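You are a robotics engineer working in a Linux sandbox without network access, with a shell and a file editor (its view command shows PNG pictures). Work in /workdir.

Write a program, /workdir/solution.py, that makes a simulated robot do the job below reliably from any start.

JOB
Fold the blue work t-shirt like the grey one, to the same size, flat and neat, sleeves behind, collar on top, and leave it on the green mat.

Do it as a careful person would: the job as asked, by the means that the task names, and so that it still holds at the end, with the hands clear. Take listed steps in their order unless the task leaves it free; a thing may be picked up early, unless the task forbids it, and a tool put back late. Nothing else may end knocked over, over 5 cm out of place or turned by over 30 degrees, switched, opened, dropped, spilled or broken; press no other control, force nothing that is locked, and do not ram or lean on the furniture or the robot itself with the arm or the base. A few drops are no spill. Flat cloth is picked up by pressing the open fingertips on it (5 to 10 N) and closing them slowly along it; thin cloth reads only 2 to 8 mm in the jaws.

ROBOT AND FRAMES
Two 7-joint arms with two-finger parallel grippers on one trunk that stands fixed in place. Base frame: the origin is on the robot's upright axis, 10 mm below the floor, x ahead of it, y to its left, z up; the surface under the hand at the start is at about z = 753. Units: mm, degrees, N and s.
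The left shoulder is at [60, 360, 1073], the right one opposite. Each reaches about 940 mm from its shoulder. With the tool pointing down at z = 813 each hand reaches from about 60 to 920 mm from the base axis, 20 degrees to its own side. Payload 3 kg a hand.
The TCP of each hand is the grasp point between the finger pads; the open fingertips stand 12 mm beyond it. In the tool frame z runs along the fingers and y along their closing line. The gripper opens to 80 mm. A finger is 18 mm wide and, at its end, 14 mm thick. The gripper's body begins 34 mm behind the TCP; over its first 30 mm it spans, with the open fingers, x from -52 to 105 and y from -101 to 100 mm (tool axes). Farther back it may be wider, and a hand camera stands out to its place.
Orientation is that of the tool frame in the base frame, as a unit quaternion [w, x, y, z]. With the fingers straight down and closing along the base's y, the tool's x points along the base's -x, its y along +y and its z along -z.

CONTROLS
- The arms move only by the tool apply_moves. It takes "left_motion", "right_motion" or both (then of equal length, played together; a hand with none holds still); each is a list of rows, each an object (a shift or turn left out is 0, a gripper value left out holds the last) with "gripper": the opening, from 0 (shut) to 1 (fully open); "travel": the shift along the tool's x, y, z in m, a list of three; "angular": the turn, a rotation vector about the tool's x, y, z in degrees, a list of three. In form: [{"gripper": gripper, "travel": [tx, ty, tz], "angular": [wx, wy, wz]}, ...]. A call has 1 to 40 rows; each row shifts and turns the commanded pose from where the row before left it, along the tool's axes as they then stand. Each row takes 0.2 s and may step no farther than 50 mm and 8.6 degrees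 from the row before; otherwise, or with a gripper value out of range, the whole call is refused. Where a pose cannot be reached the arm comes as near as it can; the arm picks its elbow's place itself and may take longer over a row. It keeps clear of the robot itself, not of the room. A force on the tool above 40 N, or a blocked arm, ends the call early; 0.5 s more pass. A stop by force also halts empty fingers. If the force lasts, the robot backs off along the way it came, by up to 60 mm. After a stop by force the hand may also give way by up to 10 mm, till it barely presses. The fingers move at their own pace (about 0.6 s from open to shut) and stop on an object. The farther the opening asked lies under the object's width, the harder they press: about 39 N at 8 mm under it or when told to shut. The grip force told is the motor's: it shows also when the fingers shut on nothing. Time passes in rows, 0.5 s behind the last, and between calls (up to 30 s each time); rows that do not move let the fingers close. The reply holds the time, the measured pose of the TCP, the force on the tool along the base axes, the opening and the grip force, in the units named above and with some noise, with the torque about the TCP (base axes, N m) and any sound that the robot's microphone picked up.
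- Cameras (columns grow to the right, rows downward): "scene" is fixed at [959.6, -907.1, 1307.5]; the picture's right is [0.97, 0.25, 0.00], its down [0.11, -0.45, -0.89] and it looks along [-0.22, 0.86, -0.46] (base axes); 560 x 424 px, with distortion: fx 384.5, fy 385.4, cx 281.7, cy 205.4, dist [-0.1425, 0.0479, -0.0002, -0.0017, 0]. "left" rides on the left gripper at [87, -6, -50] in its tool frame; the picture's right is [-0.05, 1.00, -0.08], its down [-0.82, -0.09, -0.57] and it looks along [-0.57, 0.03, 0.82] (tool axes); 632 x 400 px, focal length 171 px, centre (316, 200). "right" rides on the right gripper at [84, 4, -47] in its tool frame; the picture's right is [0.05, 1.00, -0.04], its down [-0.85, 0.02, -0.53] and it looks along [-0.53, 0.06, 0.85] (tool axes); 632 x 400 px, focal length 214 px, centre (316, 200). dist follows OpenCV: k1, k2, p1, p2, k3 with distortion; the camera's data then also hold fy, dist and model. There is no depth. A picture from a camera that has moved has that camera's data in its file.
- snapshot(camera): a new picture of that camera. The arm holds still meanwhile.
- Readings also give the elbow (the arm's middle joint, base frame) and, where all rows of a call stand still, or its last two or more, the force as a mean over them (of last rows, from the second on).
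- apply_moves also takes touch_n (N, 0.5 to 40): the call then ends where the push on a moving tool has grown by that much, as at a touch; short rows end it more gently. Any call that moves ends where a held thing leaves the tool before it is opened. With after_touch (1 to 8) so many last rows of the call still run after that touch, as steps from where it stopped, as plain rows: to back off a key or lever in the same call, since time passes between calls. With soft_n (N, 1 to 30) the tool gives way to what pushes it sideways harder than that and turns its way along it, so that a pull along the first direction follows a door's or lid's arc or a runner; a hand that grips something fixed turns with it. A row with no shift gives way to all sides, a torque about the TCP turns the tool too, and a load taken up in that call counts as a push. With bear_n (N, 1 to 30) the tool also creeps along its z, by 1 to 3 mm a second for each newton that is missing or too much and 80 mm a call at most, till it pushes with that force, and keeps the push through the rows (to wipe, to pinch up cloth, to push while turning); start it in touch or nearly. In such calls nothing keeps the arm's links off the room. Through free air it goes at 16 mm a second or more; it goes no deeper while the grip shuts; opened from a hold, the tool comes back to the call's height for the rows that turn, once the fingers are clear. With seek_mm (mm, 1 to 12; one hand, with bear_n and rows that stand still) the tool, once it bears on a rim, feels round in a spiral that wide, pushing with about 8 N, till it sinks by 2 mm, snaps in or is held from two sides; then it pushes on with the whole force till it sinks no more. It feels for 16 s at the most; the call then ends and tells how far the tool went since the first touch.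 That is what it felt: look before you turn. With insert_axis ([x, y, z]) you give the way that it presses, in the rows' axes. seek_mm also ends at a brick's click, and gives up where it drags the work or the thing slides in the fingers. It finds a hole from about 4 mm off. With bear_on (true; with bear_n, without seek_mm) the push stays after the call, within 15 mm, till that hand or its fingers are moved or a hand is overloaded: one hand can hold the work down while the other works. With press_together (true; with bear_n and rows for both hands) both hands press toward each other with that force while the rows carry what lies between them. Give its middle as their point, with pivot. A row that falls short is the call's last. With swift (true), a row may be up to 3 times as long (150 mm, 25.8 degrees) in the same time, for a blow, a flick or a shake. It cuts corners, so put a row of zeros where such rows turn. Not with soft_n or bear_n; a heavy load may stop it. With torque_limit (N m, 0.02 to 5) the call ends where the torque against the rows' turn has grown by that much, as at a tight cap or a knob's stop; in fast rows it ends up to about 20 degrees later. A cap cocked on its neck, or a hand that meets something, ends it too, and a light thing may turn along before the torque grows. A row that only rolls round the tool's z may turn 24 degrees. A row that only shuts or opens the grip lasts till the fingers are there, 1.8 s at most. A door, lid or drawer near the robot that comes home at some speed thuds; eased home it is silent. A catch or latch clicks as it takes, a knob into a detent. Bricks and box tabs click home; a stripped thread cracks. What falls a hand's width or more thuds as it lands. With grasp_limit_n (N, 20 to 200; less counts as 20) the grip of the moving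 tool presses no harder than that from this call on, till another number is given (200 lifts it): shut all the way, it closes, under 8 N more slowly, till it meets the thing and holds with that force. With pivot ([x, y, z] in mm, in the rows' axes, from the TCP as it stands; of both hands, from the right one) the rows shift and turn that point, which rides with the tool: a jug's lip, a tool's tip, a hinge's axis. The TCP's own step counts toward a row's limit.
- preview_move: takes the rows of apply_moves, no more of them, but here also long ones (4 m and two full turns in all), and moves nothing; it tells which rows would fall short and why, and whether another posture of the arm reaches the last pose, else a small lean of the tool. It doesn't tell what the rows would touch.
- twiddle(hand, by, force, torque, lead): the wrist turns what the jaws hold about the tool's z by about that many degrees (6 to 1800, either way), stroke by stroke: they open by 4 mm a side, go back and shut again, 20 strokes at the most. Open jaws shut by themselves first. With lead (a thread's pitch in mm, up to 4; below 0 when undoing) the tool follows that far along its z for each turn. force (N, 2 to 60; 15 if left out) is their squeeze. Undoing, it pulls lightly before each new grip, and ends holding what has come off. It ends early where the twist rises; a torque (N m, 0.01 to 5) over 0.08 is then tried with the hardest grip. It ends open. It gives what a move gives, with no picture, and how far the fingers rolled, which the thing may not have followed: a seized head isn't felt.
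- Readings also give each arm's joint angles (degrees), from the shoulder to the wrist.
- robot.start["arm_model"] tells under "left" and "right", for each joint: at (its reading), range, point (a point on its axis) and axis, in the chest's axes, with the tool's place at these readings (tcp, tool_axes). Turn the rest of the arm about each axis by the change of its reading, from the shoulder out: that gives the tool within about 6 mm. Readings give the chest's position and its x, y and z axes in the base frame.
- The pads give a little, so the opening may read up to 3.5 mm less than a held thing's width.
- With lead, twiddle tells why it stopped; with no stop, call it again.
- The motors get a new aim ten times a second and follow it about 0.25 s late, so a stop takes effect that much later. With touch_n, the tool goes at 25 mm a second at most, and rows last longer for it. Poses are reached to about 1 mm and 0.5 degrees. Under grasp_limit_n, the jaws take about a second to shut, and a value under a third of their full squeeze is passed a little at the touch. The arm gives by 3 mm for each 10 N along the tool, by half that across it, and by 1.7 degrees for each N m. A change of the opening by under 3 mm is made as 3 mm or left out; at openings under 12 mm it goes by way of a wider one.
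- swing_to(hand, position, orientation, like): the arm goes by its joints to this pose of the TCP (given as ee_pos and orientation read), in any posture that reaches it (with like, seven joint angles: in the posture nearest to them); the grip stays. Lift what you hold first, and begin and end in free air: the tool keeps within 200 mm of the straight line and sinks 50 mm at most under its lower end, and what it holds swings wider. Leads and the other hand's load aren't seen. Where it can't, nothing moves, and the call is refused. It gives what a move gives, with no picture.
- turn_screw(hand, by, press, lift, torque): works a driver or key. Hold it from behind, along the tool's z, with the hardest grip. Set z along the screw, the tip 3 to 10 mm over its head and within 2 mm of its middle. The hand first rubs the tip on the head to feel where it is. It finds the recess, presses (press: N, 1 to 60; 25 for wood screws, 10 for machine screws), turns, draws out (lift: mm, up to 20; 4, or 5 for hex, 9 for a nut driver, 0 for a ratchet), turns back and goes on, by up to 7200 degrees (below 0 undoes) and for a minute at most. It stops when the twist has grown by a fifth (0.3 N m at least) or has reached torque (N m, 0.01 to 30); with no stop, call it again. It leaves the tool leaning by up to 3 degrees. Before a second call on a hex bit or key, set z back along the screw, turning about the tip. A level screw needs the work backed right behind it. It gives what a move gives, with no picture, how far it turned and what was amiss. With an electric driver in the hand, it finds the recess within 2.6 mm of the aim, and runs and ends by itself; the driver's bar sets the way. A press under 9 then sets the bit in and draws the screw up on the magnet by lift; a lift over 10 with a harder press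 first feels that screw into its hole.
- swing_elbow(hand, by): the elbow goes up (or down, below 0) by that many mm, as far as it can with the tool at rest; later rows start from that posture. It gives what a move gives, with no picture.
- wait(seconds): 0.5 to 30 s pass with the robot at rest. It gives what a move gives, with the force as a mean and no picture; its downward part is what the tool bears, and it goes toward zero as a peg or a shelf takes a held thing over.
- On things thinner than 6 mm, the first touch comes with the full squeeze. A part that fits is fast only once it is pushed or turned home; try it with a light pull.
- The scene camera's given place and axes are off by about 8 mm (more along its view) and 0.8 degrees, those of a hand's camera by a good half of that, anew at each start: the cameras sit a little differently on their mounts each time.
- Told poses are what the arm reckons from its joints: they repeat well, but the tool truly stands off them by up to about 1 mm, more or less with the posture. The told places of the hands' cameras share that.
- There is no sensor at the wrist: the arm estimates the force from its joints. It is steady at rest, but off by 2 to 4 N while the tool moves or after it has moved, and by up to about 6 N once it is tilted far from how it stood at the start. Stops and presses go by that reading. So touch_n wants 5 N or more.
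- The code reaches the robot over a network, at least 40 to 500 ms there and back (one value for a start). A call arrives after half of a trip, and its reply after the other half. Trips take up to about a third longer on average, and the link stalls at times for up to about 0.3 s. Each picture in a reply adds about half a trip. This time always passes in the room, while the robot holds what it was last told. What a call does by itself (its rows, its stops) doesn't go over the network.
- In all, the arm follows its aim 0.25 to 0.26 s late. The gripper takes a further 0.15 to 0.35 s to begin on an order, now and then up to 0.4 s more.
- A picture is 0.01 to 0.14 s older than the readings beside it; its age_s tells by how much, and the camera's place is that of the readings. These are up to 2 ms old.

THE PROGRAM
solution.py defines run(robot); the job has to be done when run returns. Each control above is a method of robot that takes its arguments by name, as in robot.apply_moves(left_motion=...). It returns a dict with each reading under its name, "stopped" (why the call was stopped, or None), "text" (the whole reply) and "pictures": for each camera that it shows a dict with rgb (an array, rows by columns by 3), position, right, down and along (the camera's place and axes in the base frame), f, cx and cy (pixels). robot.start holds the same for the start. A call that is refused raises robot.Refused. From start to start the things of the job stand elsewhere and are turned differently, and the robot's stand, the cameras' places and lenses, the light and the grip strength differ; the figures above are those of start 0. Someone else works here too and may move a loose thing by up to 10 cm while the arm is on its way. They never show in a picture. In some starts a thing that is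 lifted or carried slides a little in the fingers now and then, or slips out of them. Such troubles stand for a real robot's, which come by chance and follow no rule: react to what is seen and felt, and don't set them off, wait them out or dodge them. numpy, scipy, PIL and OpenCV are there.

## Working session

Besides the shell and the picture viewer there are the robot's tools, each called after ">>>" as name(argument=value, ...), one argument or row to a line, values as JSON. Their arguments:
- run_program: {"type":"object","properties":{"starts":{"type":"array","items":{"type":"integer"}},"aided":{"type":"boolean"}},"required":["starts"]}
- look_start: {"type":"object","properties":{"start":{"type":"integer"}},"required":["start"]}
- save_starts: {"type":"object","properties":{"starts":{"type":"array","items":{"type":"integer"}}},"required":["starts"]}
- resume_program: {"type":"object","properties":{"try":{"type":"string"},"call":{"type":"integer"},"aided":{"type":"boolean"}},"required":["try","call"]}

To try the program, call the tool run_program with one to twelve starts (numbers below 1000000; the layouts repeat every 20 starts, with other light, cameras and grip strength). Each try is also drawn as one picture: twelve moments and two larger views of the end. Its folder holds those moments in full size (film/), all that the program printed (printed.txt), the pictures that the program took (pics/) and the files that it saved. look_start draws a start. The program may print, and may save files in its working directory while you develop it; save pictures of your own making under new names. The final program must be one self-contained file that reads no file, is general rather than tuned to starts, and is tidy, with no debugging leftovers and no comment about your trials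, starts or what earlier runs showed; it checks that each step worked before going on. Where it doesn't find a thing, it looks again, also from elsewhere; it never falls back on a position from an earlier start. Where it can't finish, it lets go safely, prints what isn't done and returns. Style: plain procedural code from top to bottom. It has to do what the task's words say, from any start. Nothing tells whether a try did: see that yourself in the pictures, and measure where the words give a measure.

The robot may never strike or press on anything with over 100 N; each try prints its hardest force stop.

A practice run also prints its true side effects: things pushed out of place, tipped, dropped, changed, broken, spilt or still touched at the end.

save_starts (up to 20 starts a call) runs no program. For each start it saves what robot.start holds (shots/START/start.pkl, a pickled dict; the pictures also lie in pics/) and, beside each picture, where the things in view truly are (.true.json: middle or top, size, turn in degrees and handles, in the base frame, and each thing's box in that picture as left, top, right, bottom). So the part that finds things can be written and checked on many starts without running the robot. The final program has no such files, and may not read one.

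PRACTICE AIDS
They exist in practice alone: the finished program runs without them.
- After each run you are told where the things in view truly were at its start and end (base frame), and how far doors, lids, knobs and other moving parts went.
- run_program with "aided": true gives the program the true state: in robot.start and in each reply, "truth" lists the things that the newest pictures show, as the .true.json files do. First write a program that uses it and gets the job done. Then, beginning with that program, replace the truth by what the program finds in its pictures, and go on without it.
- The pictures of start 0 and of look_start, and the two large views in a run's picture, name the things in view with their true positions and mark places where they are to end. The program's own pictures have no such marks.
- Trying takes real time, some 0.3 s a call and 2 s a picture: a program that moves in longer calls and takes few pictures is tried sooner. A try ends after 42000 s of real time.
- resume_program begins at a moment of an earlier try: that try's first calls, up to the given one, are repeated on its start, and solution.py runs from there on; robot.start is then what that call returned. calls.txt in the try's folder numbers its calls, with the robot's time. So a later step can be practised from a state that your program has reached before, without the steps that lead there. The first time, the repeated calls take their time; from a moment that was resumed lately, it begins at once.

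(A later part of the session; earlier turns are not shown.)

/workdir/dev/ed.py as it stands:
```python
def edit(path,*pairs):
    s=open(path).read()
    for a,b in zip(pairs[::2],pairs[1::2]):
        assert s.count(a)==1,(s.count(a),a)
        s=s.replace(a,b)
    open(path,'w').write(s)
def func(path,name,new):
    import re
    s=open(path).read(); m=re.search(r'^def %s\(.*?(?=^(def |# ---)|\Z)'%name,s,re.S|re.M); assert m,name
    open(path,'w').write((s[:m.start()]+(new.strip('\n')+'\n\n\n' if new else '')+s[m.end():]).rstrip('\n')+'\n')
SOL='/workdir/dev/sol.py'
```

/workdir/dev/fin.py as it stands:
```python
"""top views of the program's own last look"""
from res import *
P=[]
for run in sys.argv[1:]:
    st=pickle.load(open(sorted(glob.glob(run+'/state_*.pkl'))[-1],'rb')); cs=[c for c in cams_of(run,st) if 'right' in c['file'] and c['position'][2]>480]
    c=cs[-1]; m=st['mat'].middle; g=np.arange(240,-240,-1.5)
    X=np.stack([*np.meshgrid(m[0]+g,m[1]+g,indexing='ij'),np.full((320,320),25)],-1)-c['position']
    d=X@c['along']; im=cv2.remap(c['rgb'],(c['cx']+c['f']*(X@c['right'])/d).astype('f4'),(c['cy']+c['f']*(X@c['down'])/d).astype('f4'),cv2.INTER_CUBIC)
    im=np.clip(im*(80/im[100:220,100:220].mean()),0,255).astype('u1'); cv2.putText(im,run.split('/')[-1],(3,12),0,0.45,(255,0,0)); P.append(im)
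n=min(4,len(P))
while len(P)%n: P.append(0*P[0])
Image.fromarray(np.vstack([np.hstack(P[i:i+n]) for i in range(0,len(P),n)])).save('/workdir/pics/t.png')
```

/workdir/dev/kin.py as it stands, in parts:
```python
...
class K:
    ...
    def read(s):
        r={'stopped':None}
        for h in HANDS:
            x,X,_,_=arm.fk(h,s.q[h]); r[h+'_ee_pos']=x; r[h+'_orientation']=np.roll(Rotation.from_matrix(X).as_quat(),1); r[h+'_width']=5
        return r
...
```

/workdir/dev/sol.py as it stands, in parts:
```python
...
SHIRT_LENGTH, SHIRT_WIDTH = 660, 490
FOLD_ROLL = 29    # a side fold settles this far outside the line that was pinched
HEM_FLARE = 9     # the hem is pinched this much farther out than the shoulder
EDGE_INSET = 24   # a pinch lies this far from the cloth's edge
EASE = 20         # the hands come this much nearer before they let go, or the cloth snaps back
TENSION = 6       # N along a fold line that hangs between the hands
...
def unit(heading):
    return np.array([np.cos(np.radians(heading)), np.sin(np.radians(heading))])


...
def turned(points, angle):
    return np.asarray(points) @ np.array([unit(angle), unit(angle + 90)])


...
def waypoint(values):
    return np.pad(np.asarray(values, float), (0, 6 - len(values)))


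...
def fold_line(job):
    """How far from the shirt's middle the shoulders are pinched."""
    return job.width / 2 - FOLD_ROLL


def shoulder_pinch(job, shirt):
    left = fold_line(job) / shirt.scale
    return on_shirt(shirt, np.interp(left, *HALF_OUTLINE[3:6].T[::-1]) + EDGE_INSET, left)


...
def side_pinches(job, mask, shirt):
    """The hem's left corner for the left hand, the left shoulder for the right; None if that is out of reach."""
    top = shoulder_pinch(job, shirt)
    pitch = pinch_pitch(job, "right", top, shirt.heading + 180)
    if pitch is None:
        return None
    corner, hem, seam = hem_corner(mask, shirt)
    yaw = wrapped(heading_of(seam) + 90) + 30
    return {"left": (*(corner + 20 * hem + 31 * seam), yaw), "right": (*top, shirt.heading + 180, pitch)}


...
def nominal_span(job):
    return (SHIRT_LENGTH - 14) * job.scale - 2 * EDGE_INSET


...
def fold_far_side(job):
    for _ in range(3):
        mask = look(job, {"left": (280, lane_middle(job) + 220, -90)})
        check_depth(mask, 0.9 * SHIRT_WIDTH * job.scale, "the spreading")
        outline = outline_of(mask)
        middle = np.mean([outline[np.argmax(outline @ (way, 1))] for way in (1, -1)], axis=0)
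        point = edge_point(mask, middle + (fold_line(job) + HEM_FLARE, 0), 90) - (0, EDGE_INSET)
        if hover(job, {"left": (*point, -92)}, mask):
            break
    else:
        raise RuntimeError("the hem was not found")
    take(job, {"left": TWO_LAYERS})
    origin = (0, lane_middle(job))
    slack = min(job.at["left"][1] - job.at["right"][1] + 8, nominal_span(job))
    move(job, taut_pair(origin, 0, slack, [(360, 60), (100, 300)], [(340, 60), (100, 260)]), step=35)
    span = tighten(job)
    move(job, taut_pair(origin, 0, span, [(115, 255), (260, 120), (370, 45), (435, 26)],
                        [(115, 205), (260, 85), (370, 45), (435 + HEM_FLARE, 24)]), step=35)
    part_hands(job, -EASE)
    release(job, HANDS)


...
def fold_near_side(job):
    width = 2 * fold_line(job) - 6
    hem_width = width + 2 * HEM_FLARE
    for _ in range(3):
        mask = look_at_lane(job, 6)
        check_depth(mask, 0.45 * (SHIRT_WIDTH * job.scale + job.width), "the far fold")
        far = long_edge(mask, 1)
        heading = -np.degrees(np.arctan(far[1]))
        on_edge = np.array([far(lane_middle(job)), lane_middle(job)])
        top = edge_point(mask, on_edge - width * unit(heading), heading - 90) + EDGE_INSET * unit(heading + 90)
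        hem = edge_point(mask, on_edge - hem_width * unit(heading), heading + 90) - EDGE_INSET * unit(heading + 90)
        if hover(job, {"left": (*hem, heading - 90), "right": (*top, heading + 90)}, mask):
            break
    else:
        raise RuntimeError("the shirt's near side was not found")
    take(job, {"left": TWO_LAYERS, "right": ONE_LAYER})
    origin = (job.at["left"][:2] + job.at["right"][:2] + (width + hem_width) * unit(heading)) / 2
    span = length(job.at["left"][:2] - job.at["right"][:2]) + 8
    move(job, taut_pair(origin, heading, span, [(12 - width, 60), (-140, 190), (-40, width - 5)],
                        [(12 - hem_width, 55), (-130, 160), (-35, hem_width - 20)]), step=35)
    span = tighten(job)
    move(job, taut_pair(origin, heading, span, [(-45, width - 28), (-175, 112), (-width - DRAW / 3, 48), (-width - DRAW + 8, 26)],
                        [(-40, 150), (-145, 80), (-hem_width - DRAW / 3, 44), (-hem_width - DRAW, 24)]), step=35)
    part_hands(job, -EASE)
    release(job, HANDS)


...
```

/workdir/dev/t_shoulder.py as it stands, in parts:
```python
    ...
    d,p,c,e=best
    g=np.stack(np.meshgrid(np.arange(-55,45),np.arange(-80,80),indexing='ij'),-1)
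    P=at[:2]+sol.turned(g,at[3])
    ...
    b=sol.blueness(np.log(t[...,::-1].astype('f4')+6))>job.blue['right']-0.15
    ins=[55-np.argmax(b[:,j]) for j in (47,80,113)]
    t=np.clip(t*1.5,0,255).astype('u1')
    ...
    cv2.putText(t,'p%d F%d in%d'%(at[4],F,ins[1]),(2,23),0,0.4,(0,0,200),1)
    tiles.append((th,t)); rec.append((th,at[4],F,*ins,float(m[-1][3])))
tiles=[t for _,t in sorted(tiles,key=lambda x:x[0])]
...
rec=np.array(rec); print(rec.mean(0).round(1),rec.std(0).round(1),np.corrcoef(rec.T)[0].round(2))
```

View /workdir/pics/t.png

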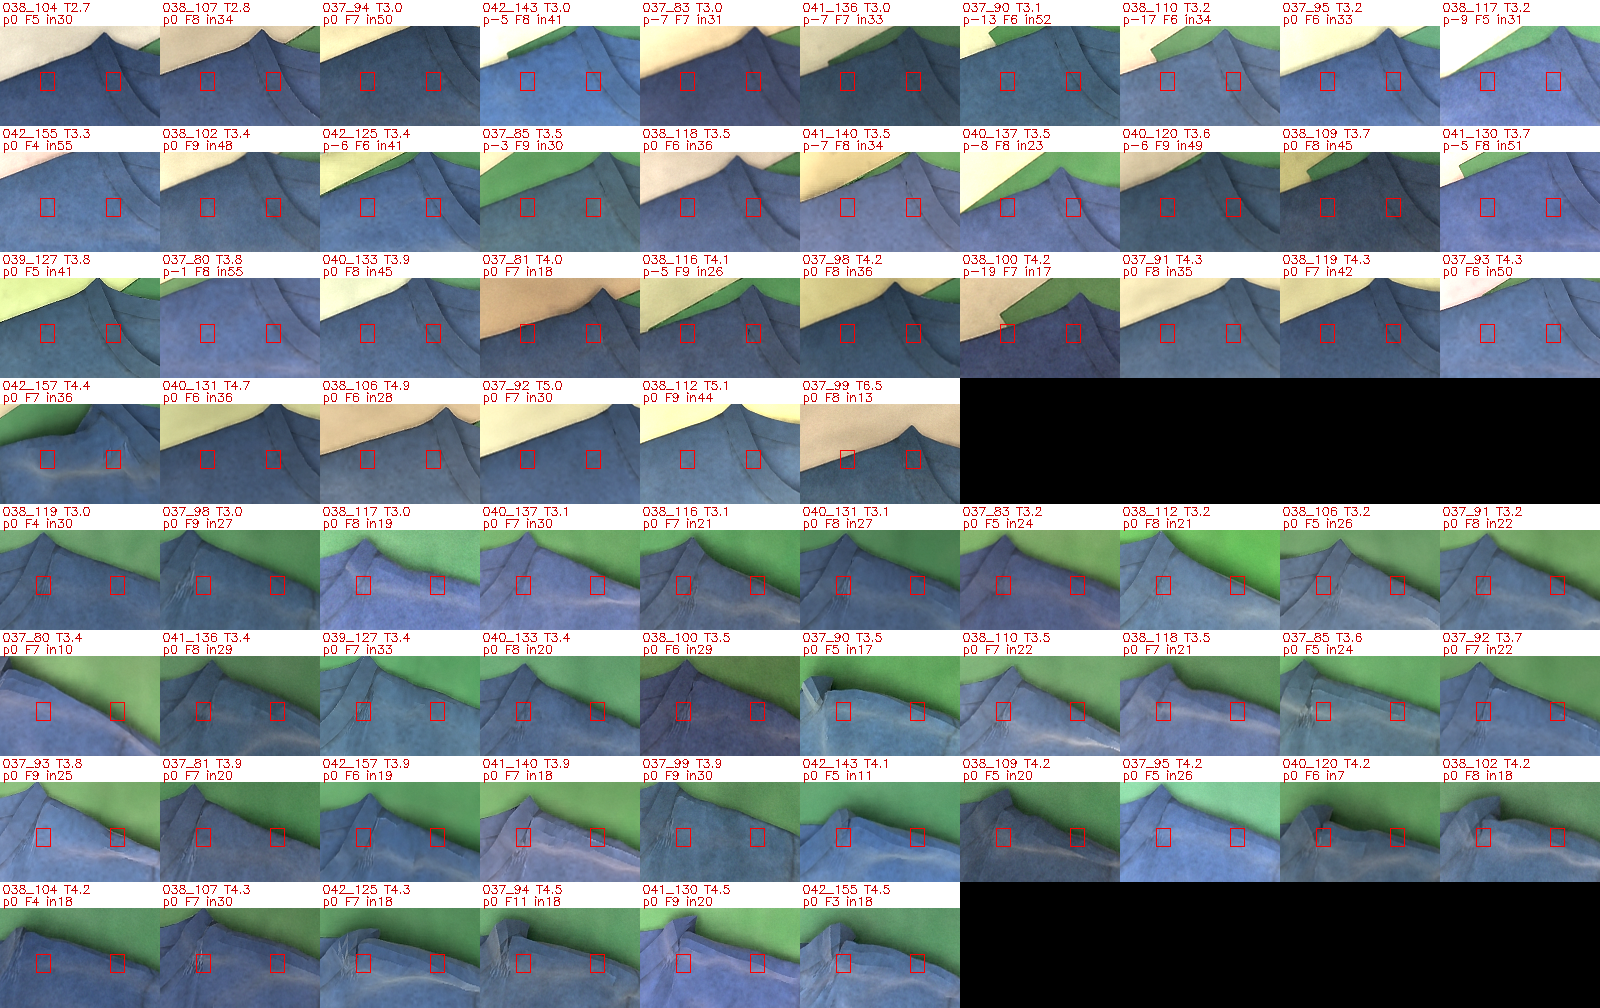

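```bash
cd /workdir && cat dev/t_hover.py | head -30; grep -n "offsets\[best\]" dev/sol_0*.py | cut -c1-170; cat > /tmp/s.py <<'EOF'
s=open('/workdir/dev/t_shoulder.py').read()
s=s.replace("np.arange(-55,45)","np.arange(-85,15)").replace("ins=[55-","ins=[85-")
s=s.replace("rec.append((th,at[4],F,*ins,float(m[-1][3])))","""pl=np.array(eval(re.search(r"-> hover True \\{[^}]*\\} (\\{[^}]*\\})",a).group(1))['right']); rec.append((ins[1],(at[:2]-pl[:2])@sol.unit(at[3]),(at[:2]-pl[:2])@sol.unit(at[3]+90)))""")
s+="""
A=np.column_stack([np.ones(len(rec)),rec[:,1:]]); k=np.linalg.lstsq(A,rec[:,0],rcond=None)[0]; print('fit',k.round(2),'resid',(rec[:,0]-A@k).std().round(1))
print([(int(r[0]),int(round(r[1]))) for r in sorted(rec.tolist())])
"""
exec(s)
EOF
python3 /tmp/s.py far runs/03[7-9]* runs/04[0-2]*; python3 /tmp/s.py near runs/03[7-9]* runs/04[0-2]*
```

```text
from off import *
import res,pickle,re,ast
for run in sorted(sum((glob.glob('/workdir/runs/'+a) for a in sys.argv[1:]),[])):
    st=pickle.load(open(sorted(glob.glob(run+'/state_*.pkl'))[-1],'rb')); cams=res.cams_of(run,st); k=0; stage=''; looks=[]; hov=[]; out=[]; last=0
    job=SimpleNamespace(reading={},**st); job.robot=Fake(job)
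    for l in open(run+'/log.txt'):
        w=l.split()
        if 'from call' in l: stage=w[0]
        if ' snap ' in l:
            c=cams[k]; k+=1
            if stage=='hover': hov.append((w[2],c))
            elif c['position'][2]>400:
                looks=(looks if int(w[0])==last+1 else [])+[(w[2],c)]; last=int(w[0])
        if '-> hover' in l:
            pts=ast.literal_eval(l[l.rindex('{'):]); h=10 if len(pts.get('left',''))==5 else 5
            job.robot.q={a:[c['file']] for a,c in looks}; mask=look(job,{a:(*c['position'][:2],0) for a,c in looks},h)
            for a,c in hov:
                r=[]
                for d in (0,0.15):
                    job.robot.q={a:[c['file']]}; job.blue[a]-=d; blue,seen=blue_view(job,a,h); job.blue[a]+=d
                    half,search=60,15; offsets=np.stack(np.mgrid[-search:search+1,-search:search+1],-1)*CELL
                    i,j=np.rint((np.array(pts[a][:2])-MAP_CORNER)/CELL).astype(int); near,wide=(np.s_[i-r:i+r,j-r:j+r] for r in (half,half+search))
                    b=blue[near]
                    if d: b=cv2.morphologyEx(b.astype('u1'),cv2.MORPH_CLOSE,np.ones((7,7)))>0
                    b=ndimage.binary_fill_holes(b)&seen[near]; mm=cv2.matchTemplate(mask[wide].astype('f4'),seen[near]*(1-2*b.astype('f4')),cv2.TM_CCORR)+b.sum()
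                    best=np.unravel_index(np.argmin(mm+0.6*length(offsets)**2),mm.shape); r.append('%d,%d:%d'%(*offsets[best],100*mm[best]/seen[near].sum()))
                out.append('/'.join(r))
            hov=[]
    print(run[-8:],*out)
dev/sol_034.py:441:        if length(offsets[best]) > 26 or mismatch[best] > 0.14 * seen[near].sum():
dev/sol_034.py:443:        job.at[hand] = job.at[hand] + waypoint(0.6 * offsets[best])
dev/sol_036.py:445:        if length(offsets[best]) > 26 or mismatch[best] > 0.14 * seen[near].sum():
dev/sol_036.py:447:        job.at[hand] = job.at[hand] + waypoint(0.6 * offsets[best])
dev/sol_038.py:446:        if length(offsets[best]) > 26 or mismatch[best] > 0.14 * seen[near].sum():
dev/sol_038.py:448:        job.at[hand] = job.at[hand] + waypoint(0.6 * offsets[best])
dev/sol_042.py:446:        if length(offsets[best]) > 26 or mismatch[best] > 0.14 * seen[near].sum():
dev/sol_042.py:448:        job.at[hand] = job.at[hand] + waypoint(0.6 * offsets[best])
dev/sol_049_squareup.py:446:        if length(offsets[best]) > 26 or mismatch[best] > 0.14 * seen[near].sum():
dev/sol_049_squareup.py:448:        job.at[hand] = job.at[hand] + waypoint(0.6 * offsets[best])
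[37.4  3.9  3.2] [11.3  3.7  3.5] [1.   0.89 0.34]
fit [23.13  2.72  1.17] resid 2.9
[(13, -4), (17, -3), (18, -1), (23, -2), (26, -1), (28, 0), (30, 1), (30, 3), (30, 5), (31, 2), (31, 3), (33, 1), (33, 3), (34, 0), (34, 1), (34, 3), (35, 5), (36, 2), (36, 3), (36, 4), (36, 9), (41, 3), (41, 6), (41, 6), (42, 5), (44, 3), (45, 7), (45, 8), (48, 8), (49, 4), (50, 8), (50, 9), (51, 9), (52, 7), (58, 11), (66, 11)]
[21.9 -0.4  0.5] [5.8 1.1 1.5] [ 1.    0.8  -0.48]
fit [23.9   3.97 -0.98] resid 3.2
[(7, -2), (10, -2), (11, -1), (17, -1), (18, -2), (18, -2), (18, -1), (18, -1), (18, -1), (18, 0), (19, -2), (19, -1), (20, -2), (20, -1), (20, 0), (20, 0), (21, 0), (21, 0), (21, 0), (22, -1), (22, -1), (22, 0), (24, 0), (24, 0), (25, 0), (26, -1), (26, 0), (27, 0), (27, 1), (29, 1), (29, 1), (30, 1), (30, 1), (30, 1), (30, 2), (33, 1)]
```

```bash
cd /workdir && cat > dev/t_corr.py <<'EOF'
import sys,re,ast,numpy as np,collections
sys.path.insert(0,'dev'); import sol
D=collections.defaultdict(list)
for run in sys.argv[1:]:
    st=''
    for l in open(run+'/log.txt'):
        w=l.split()
        if 'from call' in l and w[0] not in('hover','pinch','tighten'): st=w[0]
        if '-> drag' in l: st='take_left_side'
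        if '-> hover True' in l:
            at,pl=[ast.literal_eval(x) for x in re.findall(r'\{[^}]*\}',l)]
            for h in pl:
                d=np.subtract(at[h][:2],pl[h][:2]); D[st,h].append([*sol.turned(d,-pl[h][2]),*d])
for k,v in D.items(): print(k,len(v),'mean (along yaw, yaw+90, u, v)',np.mean(v,0).round(1),'sd',np.std(v,0).round(1),'max',np.abs(v).max(0).round(0))
EOF
python3 dev/t_corr.py runs/03[6-9]* runs/04[0-2]*; cat dev/off.py; sed -n 1,25p dev/res.py; cat dev/variants.txt; cat dev/sum.sh
```

```text
('drag', 'left') 13 mean (along yaw, yaw+90, u, v) [ 2.   0.5  2.1 -0.5] sd [2.  3.1 2.7 2.5] max [5. 5. 6. 6.]
('take_left_side', 'left') 57 mean (along yaw, yaw+90, u, v) [ 1.7 -3.2 -1.5 -3.4] sd [2.5 2.5 2.5 2.4] max [7. 9. 7. 9.]
('take_left_side', 'right') 57 mean (along yaw, yaw+90, u, v) [ 3.7  3.5 -4.9 -1.1] sd [3.6 3.3 3.7 3.4] max [11.  9. 13.  8.]
('fold_far_side', 'left') 54 mean (along yaw, yaw+90, u, v) [ 1.6 -2.4 -2.5 -1.5] sd [1.3 1.8 1.8 1.3] max [5. 6. 6. 5.]
('fold_near_side', 'left') 49 mean (along yaw, yaw+90, u, v) [ 1.4  1.7  1.7 -1.5] sd [1.6 2.2 2.2 1.6] max [5. 7. 7. 5.]
('fold_near_side', 'right') 49 mean (along yaw, yaw+90, u, v) [-0.3  0.6 -0.6 -0.3] sd [1.  1.5 1.5 1. ] max [2. 4. 4. 2.]
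('fold_in_half', 'left') 48 mean (along yaw, yaw+90, u, v) [ 3.  -0.6 -3.   0.5] sd [2.7 1.  2.7 1. ] max [9. 3. 9. 3.]
('fold_in_half', 'right') 48 mean (along yaw, yaw+90, u, v) [3.1 0.4 3.1 0.4] sd [3.  0.8 3.  0.8] max [12.  3. 12.  3.]
('drag', 'right') 52 mean (along yaw, yaw+90, u, v) [1.3 0.4 0.7 0.1] sd [2.9 3.3 2.7 3.6] max [ 8. 10.  6. 11.]
import sys,glob; sys.path.insert(0,'/workdir/dev')
import sol
from sol import *
from util import load
from lay import layout
from PIL import Image
class Fake:
    """serves saved pictures as snapshots"""
    def __init__(s,job): s.job=job; s.q={h:[] for h in HANDS}
    def snapshot(s,camera):
        f=s.q[camera].pop(0); c=load(f)
        st=load(f[:f.rindex('/')]+'/000_%s.png'%camera)
        A0=np.array([st['right'],st['down'],st['along']]).T; A=np.array([c['right'],c['down'],c['along']]).T
        R=Rotation.from_matrix(A@A0.T)*FINGERS_DOWN
        s.job.reading[camera+'_orientation']=np.roll(R.as_quat(),1); s.job.reading[camera+'_ee_pos']=c['position']-R.apply([85,0,-48])
        return {'pictures':{camera:c}}
def fake(i):
    L=layout(i)
    job=SimpleNamespace(reading={},origin=np.r_[L['edge']*unit(L['a']),L['z']],turn=Rotation.from_euler('z',L['a'],degrees=True),at={},holding=set(),blue={},width=282,length=362,mat=SimpleNamespace(middle=L['mat'],heading=0,size=np.array([430,440.])))
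    job.robot=Fake(job); return job
def nomove(job,ways,*a,**k):
    for h in ways: job.at[h]=waypoint(ways[h][-1])
sol.move=nomove
def img(col,box=(-150,950,-750,900),mask=None,gain=1.2):
    im=np.clip((np.exp(col)-6)*gain,0,255).astype('u1')
    if mask is not None: im[cv2.morphologyEx(mask.astype('u1'),cv2.MORPH_GRADIENT,np.ones((2,2)))>0]=(255,0,0)
    i0,j0=((np.array(box[::2])-MAP_CORNER)/CELL).astype(int); i1,j1=((np.array(box[1::2])-MAP_CORNER)/CELL).astype(int)
    return im[i0:i1,j0:j1][::-1,::-1]
def save(ims,cols):
    ims=list(ims)
    while len(ims)%cols: ims.append(np.zeros_like(ims[0]))
    Image.fromarray(np.vstack([np.hstack(ims[i:i+cols]) for i in range(0,len(ims),cols)])).save('/workdir/pics/t.png')
"""height maps of the surveys in the given runs (table frame)"""
import os,sys,glob,pickle; sys.path.insert(0,'/workdir/dev')
from util import *
from hmap import hmap
import sol
def cams_of(run,st):
    out=[]
    for f in sorted(glob.glob(run+'/pics/*.png')):
        if 'scene' in f or '/000_' in f: continue
        c=load(f); c['position']=st['turn'].inv().apply(np.array(c['position'])-st['origin'])
        for k in ('right','down','along'): c[k]=st['turn'].inv().apply(c[k])
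        c['file']=f; out.append(c)
    return out
def panel(run,cams,c):
    box=(c[0]-240,c[0]+240,c[1]-240,c[1]+240)
    H,im=hmap(cams,0,box)
    l=np.log(cv2.GaussianBlur(im.astype('f4'),(0,0),0.8)+6); b=l@[-1,-1,2]; m=sol.largest_patch(b>np.percentile(b,85)-0.4)
    cnt=max(cv2.findContours(m.astype('u1'),0,1)[0],key=len); _,size,a=cv2.minAreaRect(cnt); size=np.sort(size)*1.5+1.5
    txt='%s %dx%d fill %.2f h50 %d h95 %d'%(run.split('/')[-1],*size,m.sum()*2.25/size.prod(),*np.percentile(H[m],[50,95])); rows=np.flatnonzero(m.any(1)); print(txt,'widths',[int(m[rows[-1]-int(d/1.5)].sum()*1.5) for d in (25,100,200,280)],'u',int(c[0]+240-1.5*rows[-1]),int(c[0]+240-1.5*rows[0]),'v',*np.int_(240-1.5*np.flatnonzero(m.any(0))[[0,-1]]))
    col=cv2.applyColorMap(np.clip(H*4*m,0,255).astype('u1'),cv2.COLORMAP_JET)[...,::-1]
    im=np.clip(im*(75/im[m].mean()),0,255).astype('u1')
    col=cv2.resize(col,None,fx=1.25,fy=1.25); im=cv2.resize(im,None,fx=1.25,fy=1.25)
    for a in range(20,390,25):
        for b in range(20,390,25):
            if m[int(a/1.25),int(b/1.25)]: cv2.putText(col,'%d'%H[int(a/1.25),int(b/1.25)],(b-7,a+4),0,0.33,(0,0,0))
{}#!/bin/bash
# summary of runs
for r in "$@"; do echo ${r##*_start} $(sed -n '/^fold_in_half/,$p' $r/log.txt | grep "look v" | head -1 | sed 's/look v//; s/\.0//g') sw$(grep -c SWING $r/log.txt) oor$(grep -c "out of reach" $r/log.txt) hv$(grep -c "hover False" $r/log.txt) '|' $(grep -B1 "^ -> pinch" $r/log.txt | grep -o "w[0-9.]*/[0-9]*\|^--" | tr '\n' ' ' | sed 's/w//g; s/ -- /, /g'); done
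```

```bash
cd /workdir/dev && cat > /tmp/e.py <<'EOF'
from ed import *
edit(SOL,
"job.at[hand] + waypoint(0.6 * offsets[best])","job.at[hand] - waypoint(offsets[best])",
"FOLD_ROLL = 29 ","FOLD_ROLL = 32 ",
"HEM_FLARE = 9 ","HEM_FLARE = 6 ",
"EDGE_INSET = 24   # a pinch lies this far from the cloth's edge\n",
"TOP_INSET = 20    # a pinch lies this near the shoulder seam, or it drags the shirt's front along its back\nHEM_INSET = 30    # a pinch lies this far inside the hem, to catch both front and back\n",
"left = fold_line(job) / shirt.scale","left = (fold_line(job) - 5) / shirt.scale",
".T[::-1]) + EDGE_INSET, left)",".T[::-1]) + TOP_INSET, left)",
"(SHIRT_LENGTH - 14) * job.scale - 2 * EDGE_INSET","SHIRT_LENGTH * job.scale - TOP_INSET - HEM_INSET",
"- (0, EDGE_INSET)","- (0, HEM_INSET)",
"width = 2 * fold_line(job) - 6","width = 2 * fold_line(job)",
"heading - 90) + EDGE_INSET * unit","heading - 90) + TOP_INSET * unit",
"heading + 90) - EDGE_INSET * unit","heading + 90) - HEM_INSET * unit",
"corner + 20 * hem + 31 * seam","corner + 28 * hem + 31 * seam")
EOF
PYTHONPATH=. python3 /tmp/e.py; grep -n EDGE_INSET sol.py; cd ..; cat > /tmp/c.py <<'EOF'
import sys,re,ast,numpy as np
sys.path.insert(0,'dev'); import sol
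out=[]
for run in sys.argv[1:]:
    s=open(run+'/log.txt').read()
    if 'spread from' not in s: continue
    a=s[:s.index('spread from')]; a=a[a.rindex(' -> hover'):]
    at,pl=[ast.literal_eval(x) for x in re.findall(r'\{[^}]*\}',a.split('\n')[0])]
    d=np.subtract(at['left'][:2],pl['left'][:2])*2.7; sh=pl['left'][2]-120
    m=re.findall(r'l\[[^\]]*\] F\[[^\]]*\] w([\d.]+)/(\d+)',a[:a.index('-> pinch')])[-1]
    out.append((round(float(m[0])+.025*float(m[1]),1),int(20+d@sol.unit(sh+90)),int(31+d@sol.unit(sh)),run.split('start')[1]))
print(sorted(out))
EOF
python3 /tmp/c.py runs/03[7-9]* runs/04[0-2]*
```

```text
[(3.0, 27, 37, '155'), (3.0, 36, 27, '121'), (3.3, 24, 37, '123'), (3.3, 41, 35, '112'), (3.4, 19, 33, '134'), (3.5, 32, 36, '83'), (3.6, 29, 21, '130'), (3.8, 23, 25, '118'), (3.8, 25, 28, '117'), (3.9, 30, 41, '102'), (4.0, 17, 33, '116'), (4.0, 33, 44, '85'), (4.1, 30, 32, '143'), (4.2, 26, 42, '99'), (4.2, 28, 30, '127'), (4.2, 28, 31, '128'), (4.2, 33, 27, '98'), (4.2, 33, 31, '80'), (4.2, 33, 39, '94'), (4.3, 19, 36, '157'), (4.3, 27, 34, '119'), (4.3, 29, 40, '106'), (4.3, 33, 49, '90'), (4.3, 35, 40, '91'), (4.4, 31, 38, '100'), (4.5, 30, 22, '133'), (4.5, 36, 41, '122'), (4.5, 40, 40, '125'), (4.6, 30, 31, '110'), (4.6, 35, 45, '93'), (4.7, 13, 44, '124'), (4.7, 19, 36, '92'), (4.8, 23, 20, '136'), (4.8, 25, 41, '107'), (4.8, 27, 34, '81'), (4.8, 27, 36, '126'), (4.8, 30, 36, '104'), (4.9, 24, 39, '120'), (4.9, 25, 33, '109'), (4.9, 27, 39, '140'), (4.9, 33, 35, '131'), (5.0, 25, 36, '137'), (5.0, 32, 35, '95')]
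```

```bash
cd /workdir && sed -i 's/corner + 28 \* hem + 31 \* seam/corner + 28 * hem + 34 * seam/' dev/sol.py && python3 dev/mk.py
```

```text
(no output)
```

>>> run_program(
  starts=[213,215,202,80,157,211,219,207,208,209,201,204],
  aided=true,
)

```text
start 213: the program ran to its end; ended at 260 s after 135 calls; force stops 0; side effects: none; picture: runs/052_start213/film.png
truly, at the start (base frame, mm): green mat top [574.0, -372.0, 737.0], turned -90.0 degrees; blue work t-shirt middle [634.0, 320.0, 738.0], its own corners (two of the hem, then the upper outer ends) [[473.0, 618.0, 736.0], [762.0, 222.0, 742.0], [782.0, -50.0, 735.0], [731.0, 672.0, 735.0]], the middle of its top edge [888.0, 321.0, 736.0], 75% lying open
truly, at the end (base frame, mm): green mat top [574.0, -372.0, 737.0], turned -90.0 degrees; blue work t-shirt middle [557.0, -339.0, 751.0], its own corners (two of the hem, then the upper outer ends) [[697.0, -302.0, 747.0], [693.0, -399.0, 745.0], [665.0, -332.0, 757.0], [642.0, -330.0, 743.0]], the middle of its top edge [722.0, -339.0, 739.0], 28% lying open
folded shirt: 298 x 340 mm, grey one: 279 x 345 mm
top 42

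start 215: the program ran to its end; ended at 258 s after 137 calls; force stops 0; side effects: none; picture: runs/052_start215/film.png
truly, at the start (base frame, mm): green mat top [519.0, -140.0, 736.0], turned -82.0 degrees; blue work t-shirt middle [497.0, 552.0, 736.0], its own corners (two of the hem, then the upper outer ends) [[313.0, 836.0, 735.0], [632.0, 464.0, 741.0], [674.0, 195.0, 734.0], [566.0, 911.0, 734.0]], the middle of its top edge [750.0, 572.0, 734.0], 75% lying open
truly, at the end (base frame, mm): green mat top [519.0, -140.0, 736.0], turned -82.0 degrees; blue work t-shirt middle [495.0, -145.0, 748.0], its own corners (two of the hem, then the upper outer ends) [[628.0, -66.0, 748.0], [674.0, -205.0, 744.0], [569.0, -157.0, 748.0], [585.0, -136.0, 741.0]], the middle of its top edge [668.0, -145.0, 737.0], 27% lying open
folded shirt: 278 x 348 mm, grey one: 284 x 348 mm
top 42

start 202: the program ran to its end; ended at 244 s after 135 calls; force stops 0; side effects: none; picture: runs/052_start202/film.png
truly, at the start (base frame, mm): green mat top [519.0, -269.0, 739.0], turned -87.0 degrees; blue work t-shirt middle [609.0, 381.0, 739.0], its own corners (two of the hem, then the upper outer ends) [[483.0, 696.0, 738.0], [725.0, 269.0, 744.0], [713.0, -2.0, 737.0], [745.0, 720.0, 737.0]], the middle of its top edge [861.0, 353.0, 737.0], 74% lying open
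truly, at the end (base frame, mm): green mat top [519.0, -269.0, 739.0], turned -87.0 degrees; blue work t-shirt middle [493.0, -266.0, 751.0], its own corners (two of the hem, then the upper outer ends) [[641.0, -200.0, 754.0], [658.0, -349.0, 744.0], [557.0, -200.0, 756.0], [566.0, -278.0, 743.0]], the middle of its top edge [670.0, -275.0, 740.0], 28% lying open
folded shirt: 281 x 350 mm, grey one: 284 x 350 mm
top 34

start 80: the program ran to its end; ended at 219 s after 132 calls; force stops 0; side effects: none; picture: runs/052_start80/film.png
truly, at the start (base frame, mm): green mat top [629.0, -207.0, 753.0], turned -80.0 degrees; blue work t-shirt middle [614.0, 451.0, 753.0], its own corners (two of the hem, then the upper outer ends) [[423.0, 731.0, 752.0], [751.0, 367.0, 758.0], [799.0, 99.0, 751.0], [674.0, 812.0, 751.0]], the middle of its top edge [866.0, 478.0, 752.0], 75% lying open
truly, at the end (base frame, mm): green mat top [629.0, -207.0, 753.0], turned -80.0 degrees; blue work t-shirt middle [602.0, -216.0, 764.0], its own corners (two of the hem, then the upper outer ends) [[728.0, -113.0, 758.0], [765.0, -274.0, 758.0], [687.0, -214.0, 778.0], [677.0, -190.0, 759.0]], the middle of its top edge [775.0, -190.0, 755.0], 28% lying open
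folded shirt: 280 x 348 mm, grey one: 286 x 354 mm
top 36

start 157: the program ran to its end; ended at 250 s after 137 calls; force stops 0; side effects: none; picture: runs/052_start157/film.png
truly, at the start (base frame, mm): green mat top [587.0, -120.0, 734.0], turned -76.0 degrees; blue work t-shirt middle [524.0, 547.0, 735.0], its own corners (two of the hem, then the upper outer ends) [[289.0, 791.0, 733.0], [673.0, 487.0, 739.0], [765.0, 230.0, 732.0], [523.0, 912.0, 732.0]], the middle of its top edge [768.0, 615.0, 733.0], 75% lying open
truly, at the end (base frame, mm): green mat top [587.0, -120.0, 734.0], turned -76.0 degrees; blue work t-shirt middle [562.0, -123.0, 746.0], its own corners (two of the hem, then the upper outer ends) [[689.0, -13.0, 742.0], [709.0, -154.0, 739.0], [645.0, -48.0, 755.0], [623.0, -107.0, 741.0]], the middle of its top edge [732.0, -88.0, 736.0], 28% lying open
folded shirt: 294 x 352 mm, grey one: 284 x 351 mm
top 33

start 211: the program ran to its end; ended at 235 s after 133 calls; force stops 0; side effects: none; picture: runs/052_start211/film.png
truly, at the start (base frame, mm): green mat top [485.0, -396.0, 737.0], turned -96.0 degrees; blue work t-shirt middle [606.0, 297.0, 738.0], its own corners (two of the hem, then the upper outer ends) [[503.0, 620.0, 736.0], [714.0, 177.0, 742.0], [684.0, -94.0, 735.0], [767.0, 625.0, 735.0]], the middle of its top edge [856.0, 251.0, 736.0], 75% lying open
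truly, at the end (base frame, mm): green mat top [485.0, -396.0, 737.0], turned -96.0 degrees; blue work t-shirt middle [467.0, -390.0, 751.0], its own corners (two of the hem, then the upper outer ends) [[608.0, -382.0, 751.0], [611.0, -469.0, 746.0], [529.0, -405.0, 758.0], [581.0, -407.0, 750.0]], the middle of its top edge [631.0, -419.0, 739.0], 27% lying open
folded shirt: 287 x 339 mm, grey one: 285 x 351 mm
top 44

start 219: the program ran to its end; ended at 233 s after 136 calls; force stops 0; side effects: none; picture: runs/052_start219/film.png
truly, at the start (base frame, mm): green mat top [429.0, -473.0, 734.0], turned -101.0 degrees; blue work t-shirt middle [623.0, 182.0, 735.0], its own corners (two of the hem, then the upper outer ends) [[554.0, 514.0, 733.0], [718.0, 52.0, 739.0], [659.0, -215.0, 732.0], [817.0, 492.0, 732.0]], the middle of its top edge [866.0, 110.0, 733.0], 75% lying open
truly, at the end (base frame, mm): green mat top [429.0, -473.0, 734.0], turned -101.0 degrees; blue work t-shirt middle [412.0, -428.0, 747.0], its own corners (two of the hem, then the upper outer ends) [[568.0, -409.0, 738.0], [524.0, -530.0, 742.0], [511.0, -466.0, 750.0], [490.0, -438.0, 739.0]], the middle of its top edge [591.0, -444.0, 736.0], 28% lying open
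folded shirt: 283 x 353 mm, grey one: 283 x 351 mm
top 41

start 207: the program ran to its end; ended at 244 s after 133 calls; force stops 0; side effects: none; picture: runs/052_start207/film.png
truly, at the start (base frame, mm): green mat top [512.0, -275.0, 751.0], turned -84.0 degrees; blue work t-shirt middle [564.0, 397.0, 751.0], its own corners (two of the hem, then the upper outer ends) [[423.0, 706.0, 750.0], [685.0, 291.0, 756.0], [687.0, 18.0, 749.0], [685.0, 742.0, 749.0]], the middle of its top edge [817.0, 381.0, 750.0], 75% lying open
truly, at the end (base frame, mm): green mat top [512.0, -275.0, 751.0], turned -84.0 degrees; blue work t-shirt middle [490.0, -279.0, 764.0], its own corners (two of the hem, then the upper outer ends) [[632.0, -224.0, 761.0], [665.0, -339.0, 756.0], [542.0, -226.0, 765.0], [571.0, -292.0, 757.0]], the middle of its top edge [663.0, -276.0, 753.0], 27% lying open
the left arm stays in its posture
folded shirt: 281 x 349 mm, grey one: 283 x 351 mm
top 36

start 208: the program ran to its end; ended at 257 s after 136 calls; force stops 0; side effects: none; picture: runs/052_start208/film.png
truly, at the start (base frame, mm): green mat top [475.0, -190.0, 740.0], turned -89.0 degrees; blue work t-shirt middle [503.0, 440.0, 740.0], its own corners (two of the hem, then the upper outer ends) [[350.0, 742.0, 739.0], [628.0, 339.0, 745.0], [641.0, 66.0, 738.0], [609.0, 789.0, 738.0]], the middle of its top edge [756.0, 433.0, 738.0], 75% lying open
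truly, at the end (base frame, mm): green mat top [475.0, -190.0, 740.0], turned -89.0 degrees; blue work t-shirt middle [447.0, -197.0, 752.0], its own corners (two of the hem, then the upper outer ends) [[600.0, -119.0, 747.0], [605.0, -282.0, 745.0], [529.0, -175.0, 763.0], [522.0, -204.0, 744.0]], the middle of its top edge [619.0, -199.0, 741.0], 28% lying open
folded shirt: 290 x 348 mm, grey one: 286 x 354 mm
top 36

start 209: the program ran to its end; ended at 230 s after 136 calls; force stops 0; side effects: none; picture: runs/052_start209/film.png
truly, at the start (base frame, mm): green mat top [569.0, -286.0, 749.0], turned -83.0 degrees; blue work t-shirt middle [550.0, 388.0, 749.0], its own corners (two of the hem, then the upper outer ends) [[386.0, 685.0, 748.0], [679.0, 292.0, 754.0], [701.0, 20.0, 747.0], [644.0, 741.0, 747.0]], the middle of its top edge [803.0, 391.0, 748.0], 75% lying open
truly, at the end (base frame, mm): green mat top [569.0, -286.0, 749.0], turned -83.0 degrees; blue work t-shirt middle [546.0, -290.0, 761.0], its own corners (two of the hem, then the upper outer ends) [[688.0, -243.0, 759.0], [723.0, -358.0, 758.0], [603.0, -254.0, 763.0], [639.0, -310.0, 754.0]], the middle of its top edge [713.0, -274.0, 751.0], 27% lying open
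folded shirt: 282 x 342 mm, grey one: 285 x 349 mm
top 36

start 201: the program ran to its end; ended at 265 s after 134 calls; force stops 0; side effects: none; picture: runs/052_start201/film.png
truly, at the start (base frame, mm): green mat top [501.0, -274.0, 750.0], turned -96.0 degrees; blue work t-shirt middle [604.0, 376.0, 751.0], its own corners (two of the hem, then the upper outer ends) [[496.0, 698.0, 749.0], [713.0, 258.0, 755.0], [686.0, -14.0, 748.0], [760.0, 707.0, 748.0]], the middle of its top edge [853.0, 333.0, 749.0], 75% lying open
truly, at the end (base frame, mm): green mat top [501.0, -274.0, 750.0], turned -96.0 degrees; blue work t-shirt middle [495.0, -263.0, 763.0], its own corners (two of the hem, then the upper outer ends) [[617.0, -246.0, 757.0], [585.0, -353.0, 760.0], [600.0, -259.0, 770.0], [597.0, -272.0, 756.0]], the middle of its top edge [681.0, -272.0, 752.0], 30% lying open
folded shirt: 290 x 363 mm, grey one: 285 x 352 mm
top 35

start 204: the program ran to its end; ended at 266 s after 135 calls; force stops 0; side effects: none; picture: runs/052_start204/film.png
truly, at the start (base frame, mm): green mat top [475.0, -225.0, 752.0], turned -90.0 degrees; blue work t-shirt middle [582.0, 461.0, 752.0], its own corners (two of the hem, then the upper outer ends) [[385.0, 737.0, 751.0], [721.0, 380.0, 757.0], [775.0, 112.0, 750.0], [634.0, 823.0, 750.0]], the middle of its top edge [833.0, 493.0, 750.0], 75% lying open
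truly, at the end (base frame, mm): green mat top [475.0, -225.0, 752.0], turned -90.0 degrees; blue work t-shirt middle [444.0, -240.0, 767.0], its own corners (two of the hem, then the upper outer ends) [[564.0, -186.0, 756.0], [584.0, -294.0, 762.0], [485.0, -172.0, 776.0], [541.0, -263.0, 763.0]], the middle of its top edge [625.0, -277.0, 753.0], 28% lying open
folded shirt: 280 x 364 mm, grey one: 291 x 365 mm
top 40
```

```bash
cd /workdir && cp dev/sol.py dev/sol_052.py && python3 /tmp/s.py far runs/052*; python3 /tmp/s.py near runs/052*; bash dev/sum.sh runs/052*; python3 dev/hemall.py runs/052*; cp pics/t.png pics/t2.png; python3 dev/fin.py runs/052* | cut -c1-150
```

```text
[ 20.6 -11.5  -6.8] [1.8 5.2 5.1] [ 1.   -0.11 -0.26]
fit [ 1.985e+01 -1.000e-02 -9.000e-02] resid 1.8
[(18, -15), (18, -12), (19, -13), (20, -16), (20, -11), (20, -5), (21, -15), (21, -8), (21, 1), (22, -19), (22, -13), (25, -15)]
[21.2  1.7 -0.2] [1.1 2.1 1.9] [ 1.    0.54 -0.05]
fit [20.76  0.3   0.09] resid 0.9
[(20, 0), (20, 0), (20, 2), (21, 0), (21, 0), (21, 0), (21, 2), (21, 6), (22, 0), (22, 2), (22, 2), (24, 6)]
157 -342 352 192+240 178+252 182+248 166+260 158+262 sw1 oor0 hv0 | 5.0/20, 4.1/15 2.9/9, 3.9/18 2.8/9, 3.8/18 2.8/20, 8.1/14 7.8/13
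201 -276 388 162+254 162+258 164+256 168+252 172+244 sw0 oor0 hv0 | 3.8/36, 3.4/39 2.3/29, 3.4/36 2.3/28, 3.4/40 2.7/31, 6.5/33 6.5/18
202 -376 324 186+238 180+250 174+244 168+248 170+242 sw0 oor0 hv0 | 3.8/22, 3.5/27 2.2/25, 4.1/24 2.2/25, 3.5/32 2.7/33, 6.5/16 6.5/22
204 -318 378 206+242 192+256 182+248 176+246 168+246 sw1 oor0 hv0 | 4.3/22, 4.0/27 3.0/22, 3.6/29 3.0/22, 3.6/18 3.3/8, 6.6/17 8.2/20
207 -356 334 188+240 188+242 178+234 170+240 168+244 sw1 oor0 hv0 | 3.9/23, 4.1/17 2.5/9, 3.9/24 2.5/8, 3.5/19 2.5/9, 7.1/19 6.7/17
208 -286 400 186+250 176+256 170+248 164+250 158+256 sw1 oor0 hv0 | 5.1/27, 4.2/27 2.4/26, 4.5/25 2.4/26, 4.2/23 2.7/20, 6.0/31 6.6/20
209 -360 324 204+234 190+246 166+240 154+246 144+256 sw0 oor0 hv0 | 5.0/34, 4.0/28 2.5/35, 3.6/26 2.5/35, 4.3/32 2.5/12, 7.2/32 6.8/22
211 -298 394 184+254 182+246 178+234 176+232 170+234 sw2 oor0 hv0 | 5.1/22, 3.7/28 4.4/27, 4.1/29 4.1/26, 3.4/29 3.4/29, 6.5/21 8.2/18
213 -348 342 182+238 186+240 192+240 190+248 194+246 sw2 oor0 hv0 | 4.1/39, 4.1/29 2.2/40, 3.8/39 2.2/38, 3.4/35 2.5/30, 8.5/8 7.4/28
215 -292 414 184+248 184+250 188+238 188+238 186+244 sw1 oor0 hv0 | 3.7/42, 4.0/33 2.8/35, 3.9/37 2.8/35, 3.3/42 2.8/37, 6.6/30 6.6/26
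219 -274 406 186+248 182+250 182+248 178+250 182+248 sw2 oor3 hv0 | 4.7/29, 3.8/22 4.0/32, 4.4/32 4.0/33, 3.6/32 3.2/29, 7.5/20 8.5/21
80 -410 290 196+234 184+246 168+246 158+258 146+268 sw0 oor0 hv0 | 3.8/34, 3.8/33 2.2/15, 4.3/35 2.4/15, 3.5/23 2.9/22, 5.9/35 5.8/35
```

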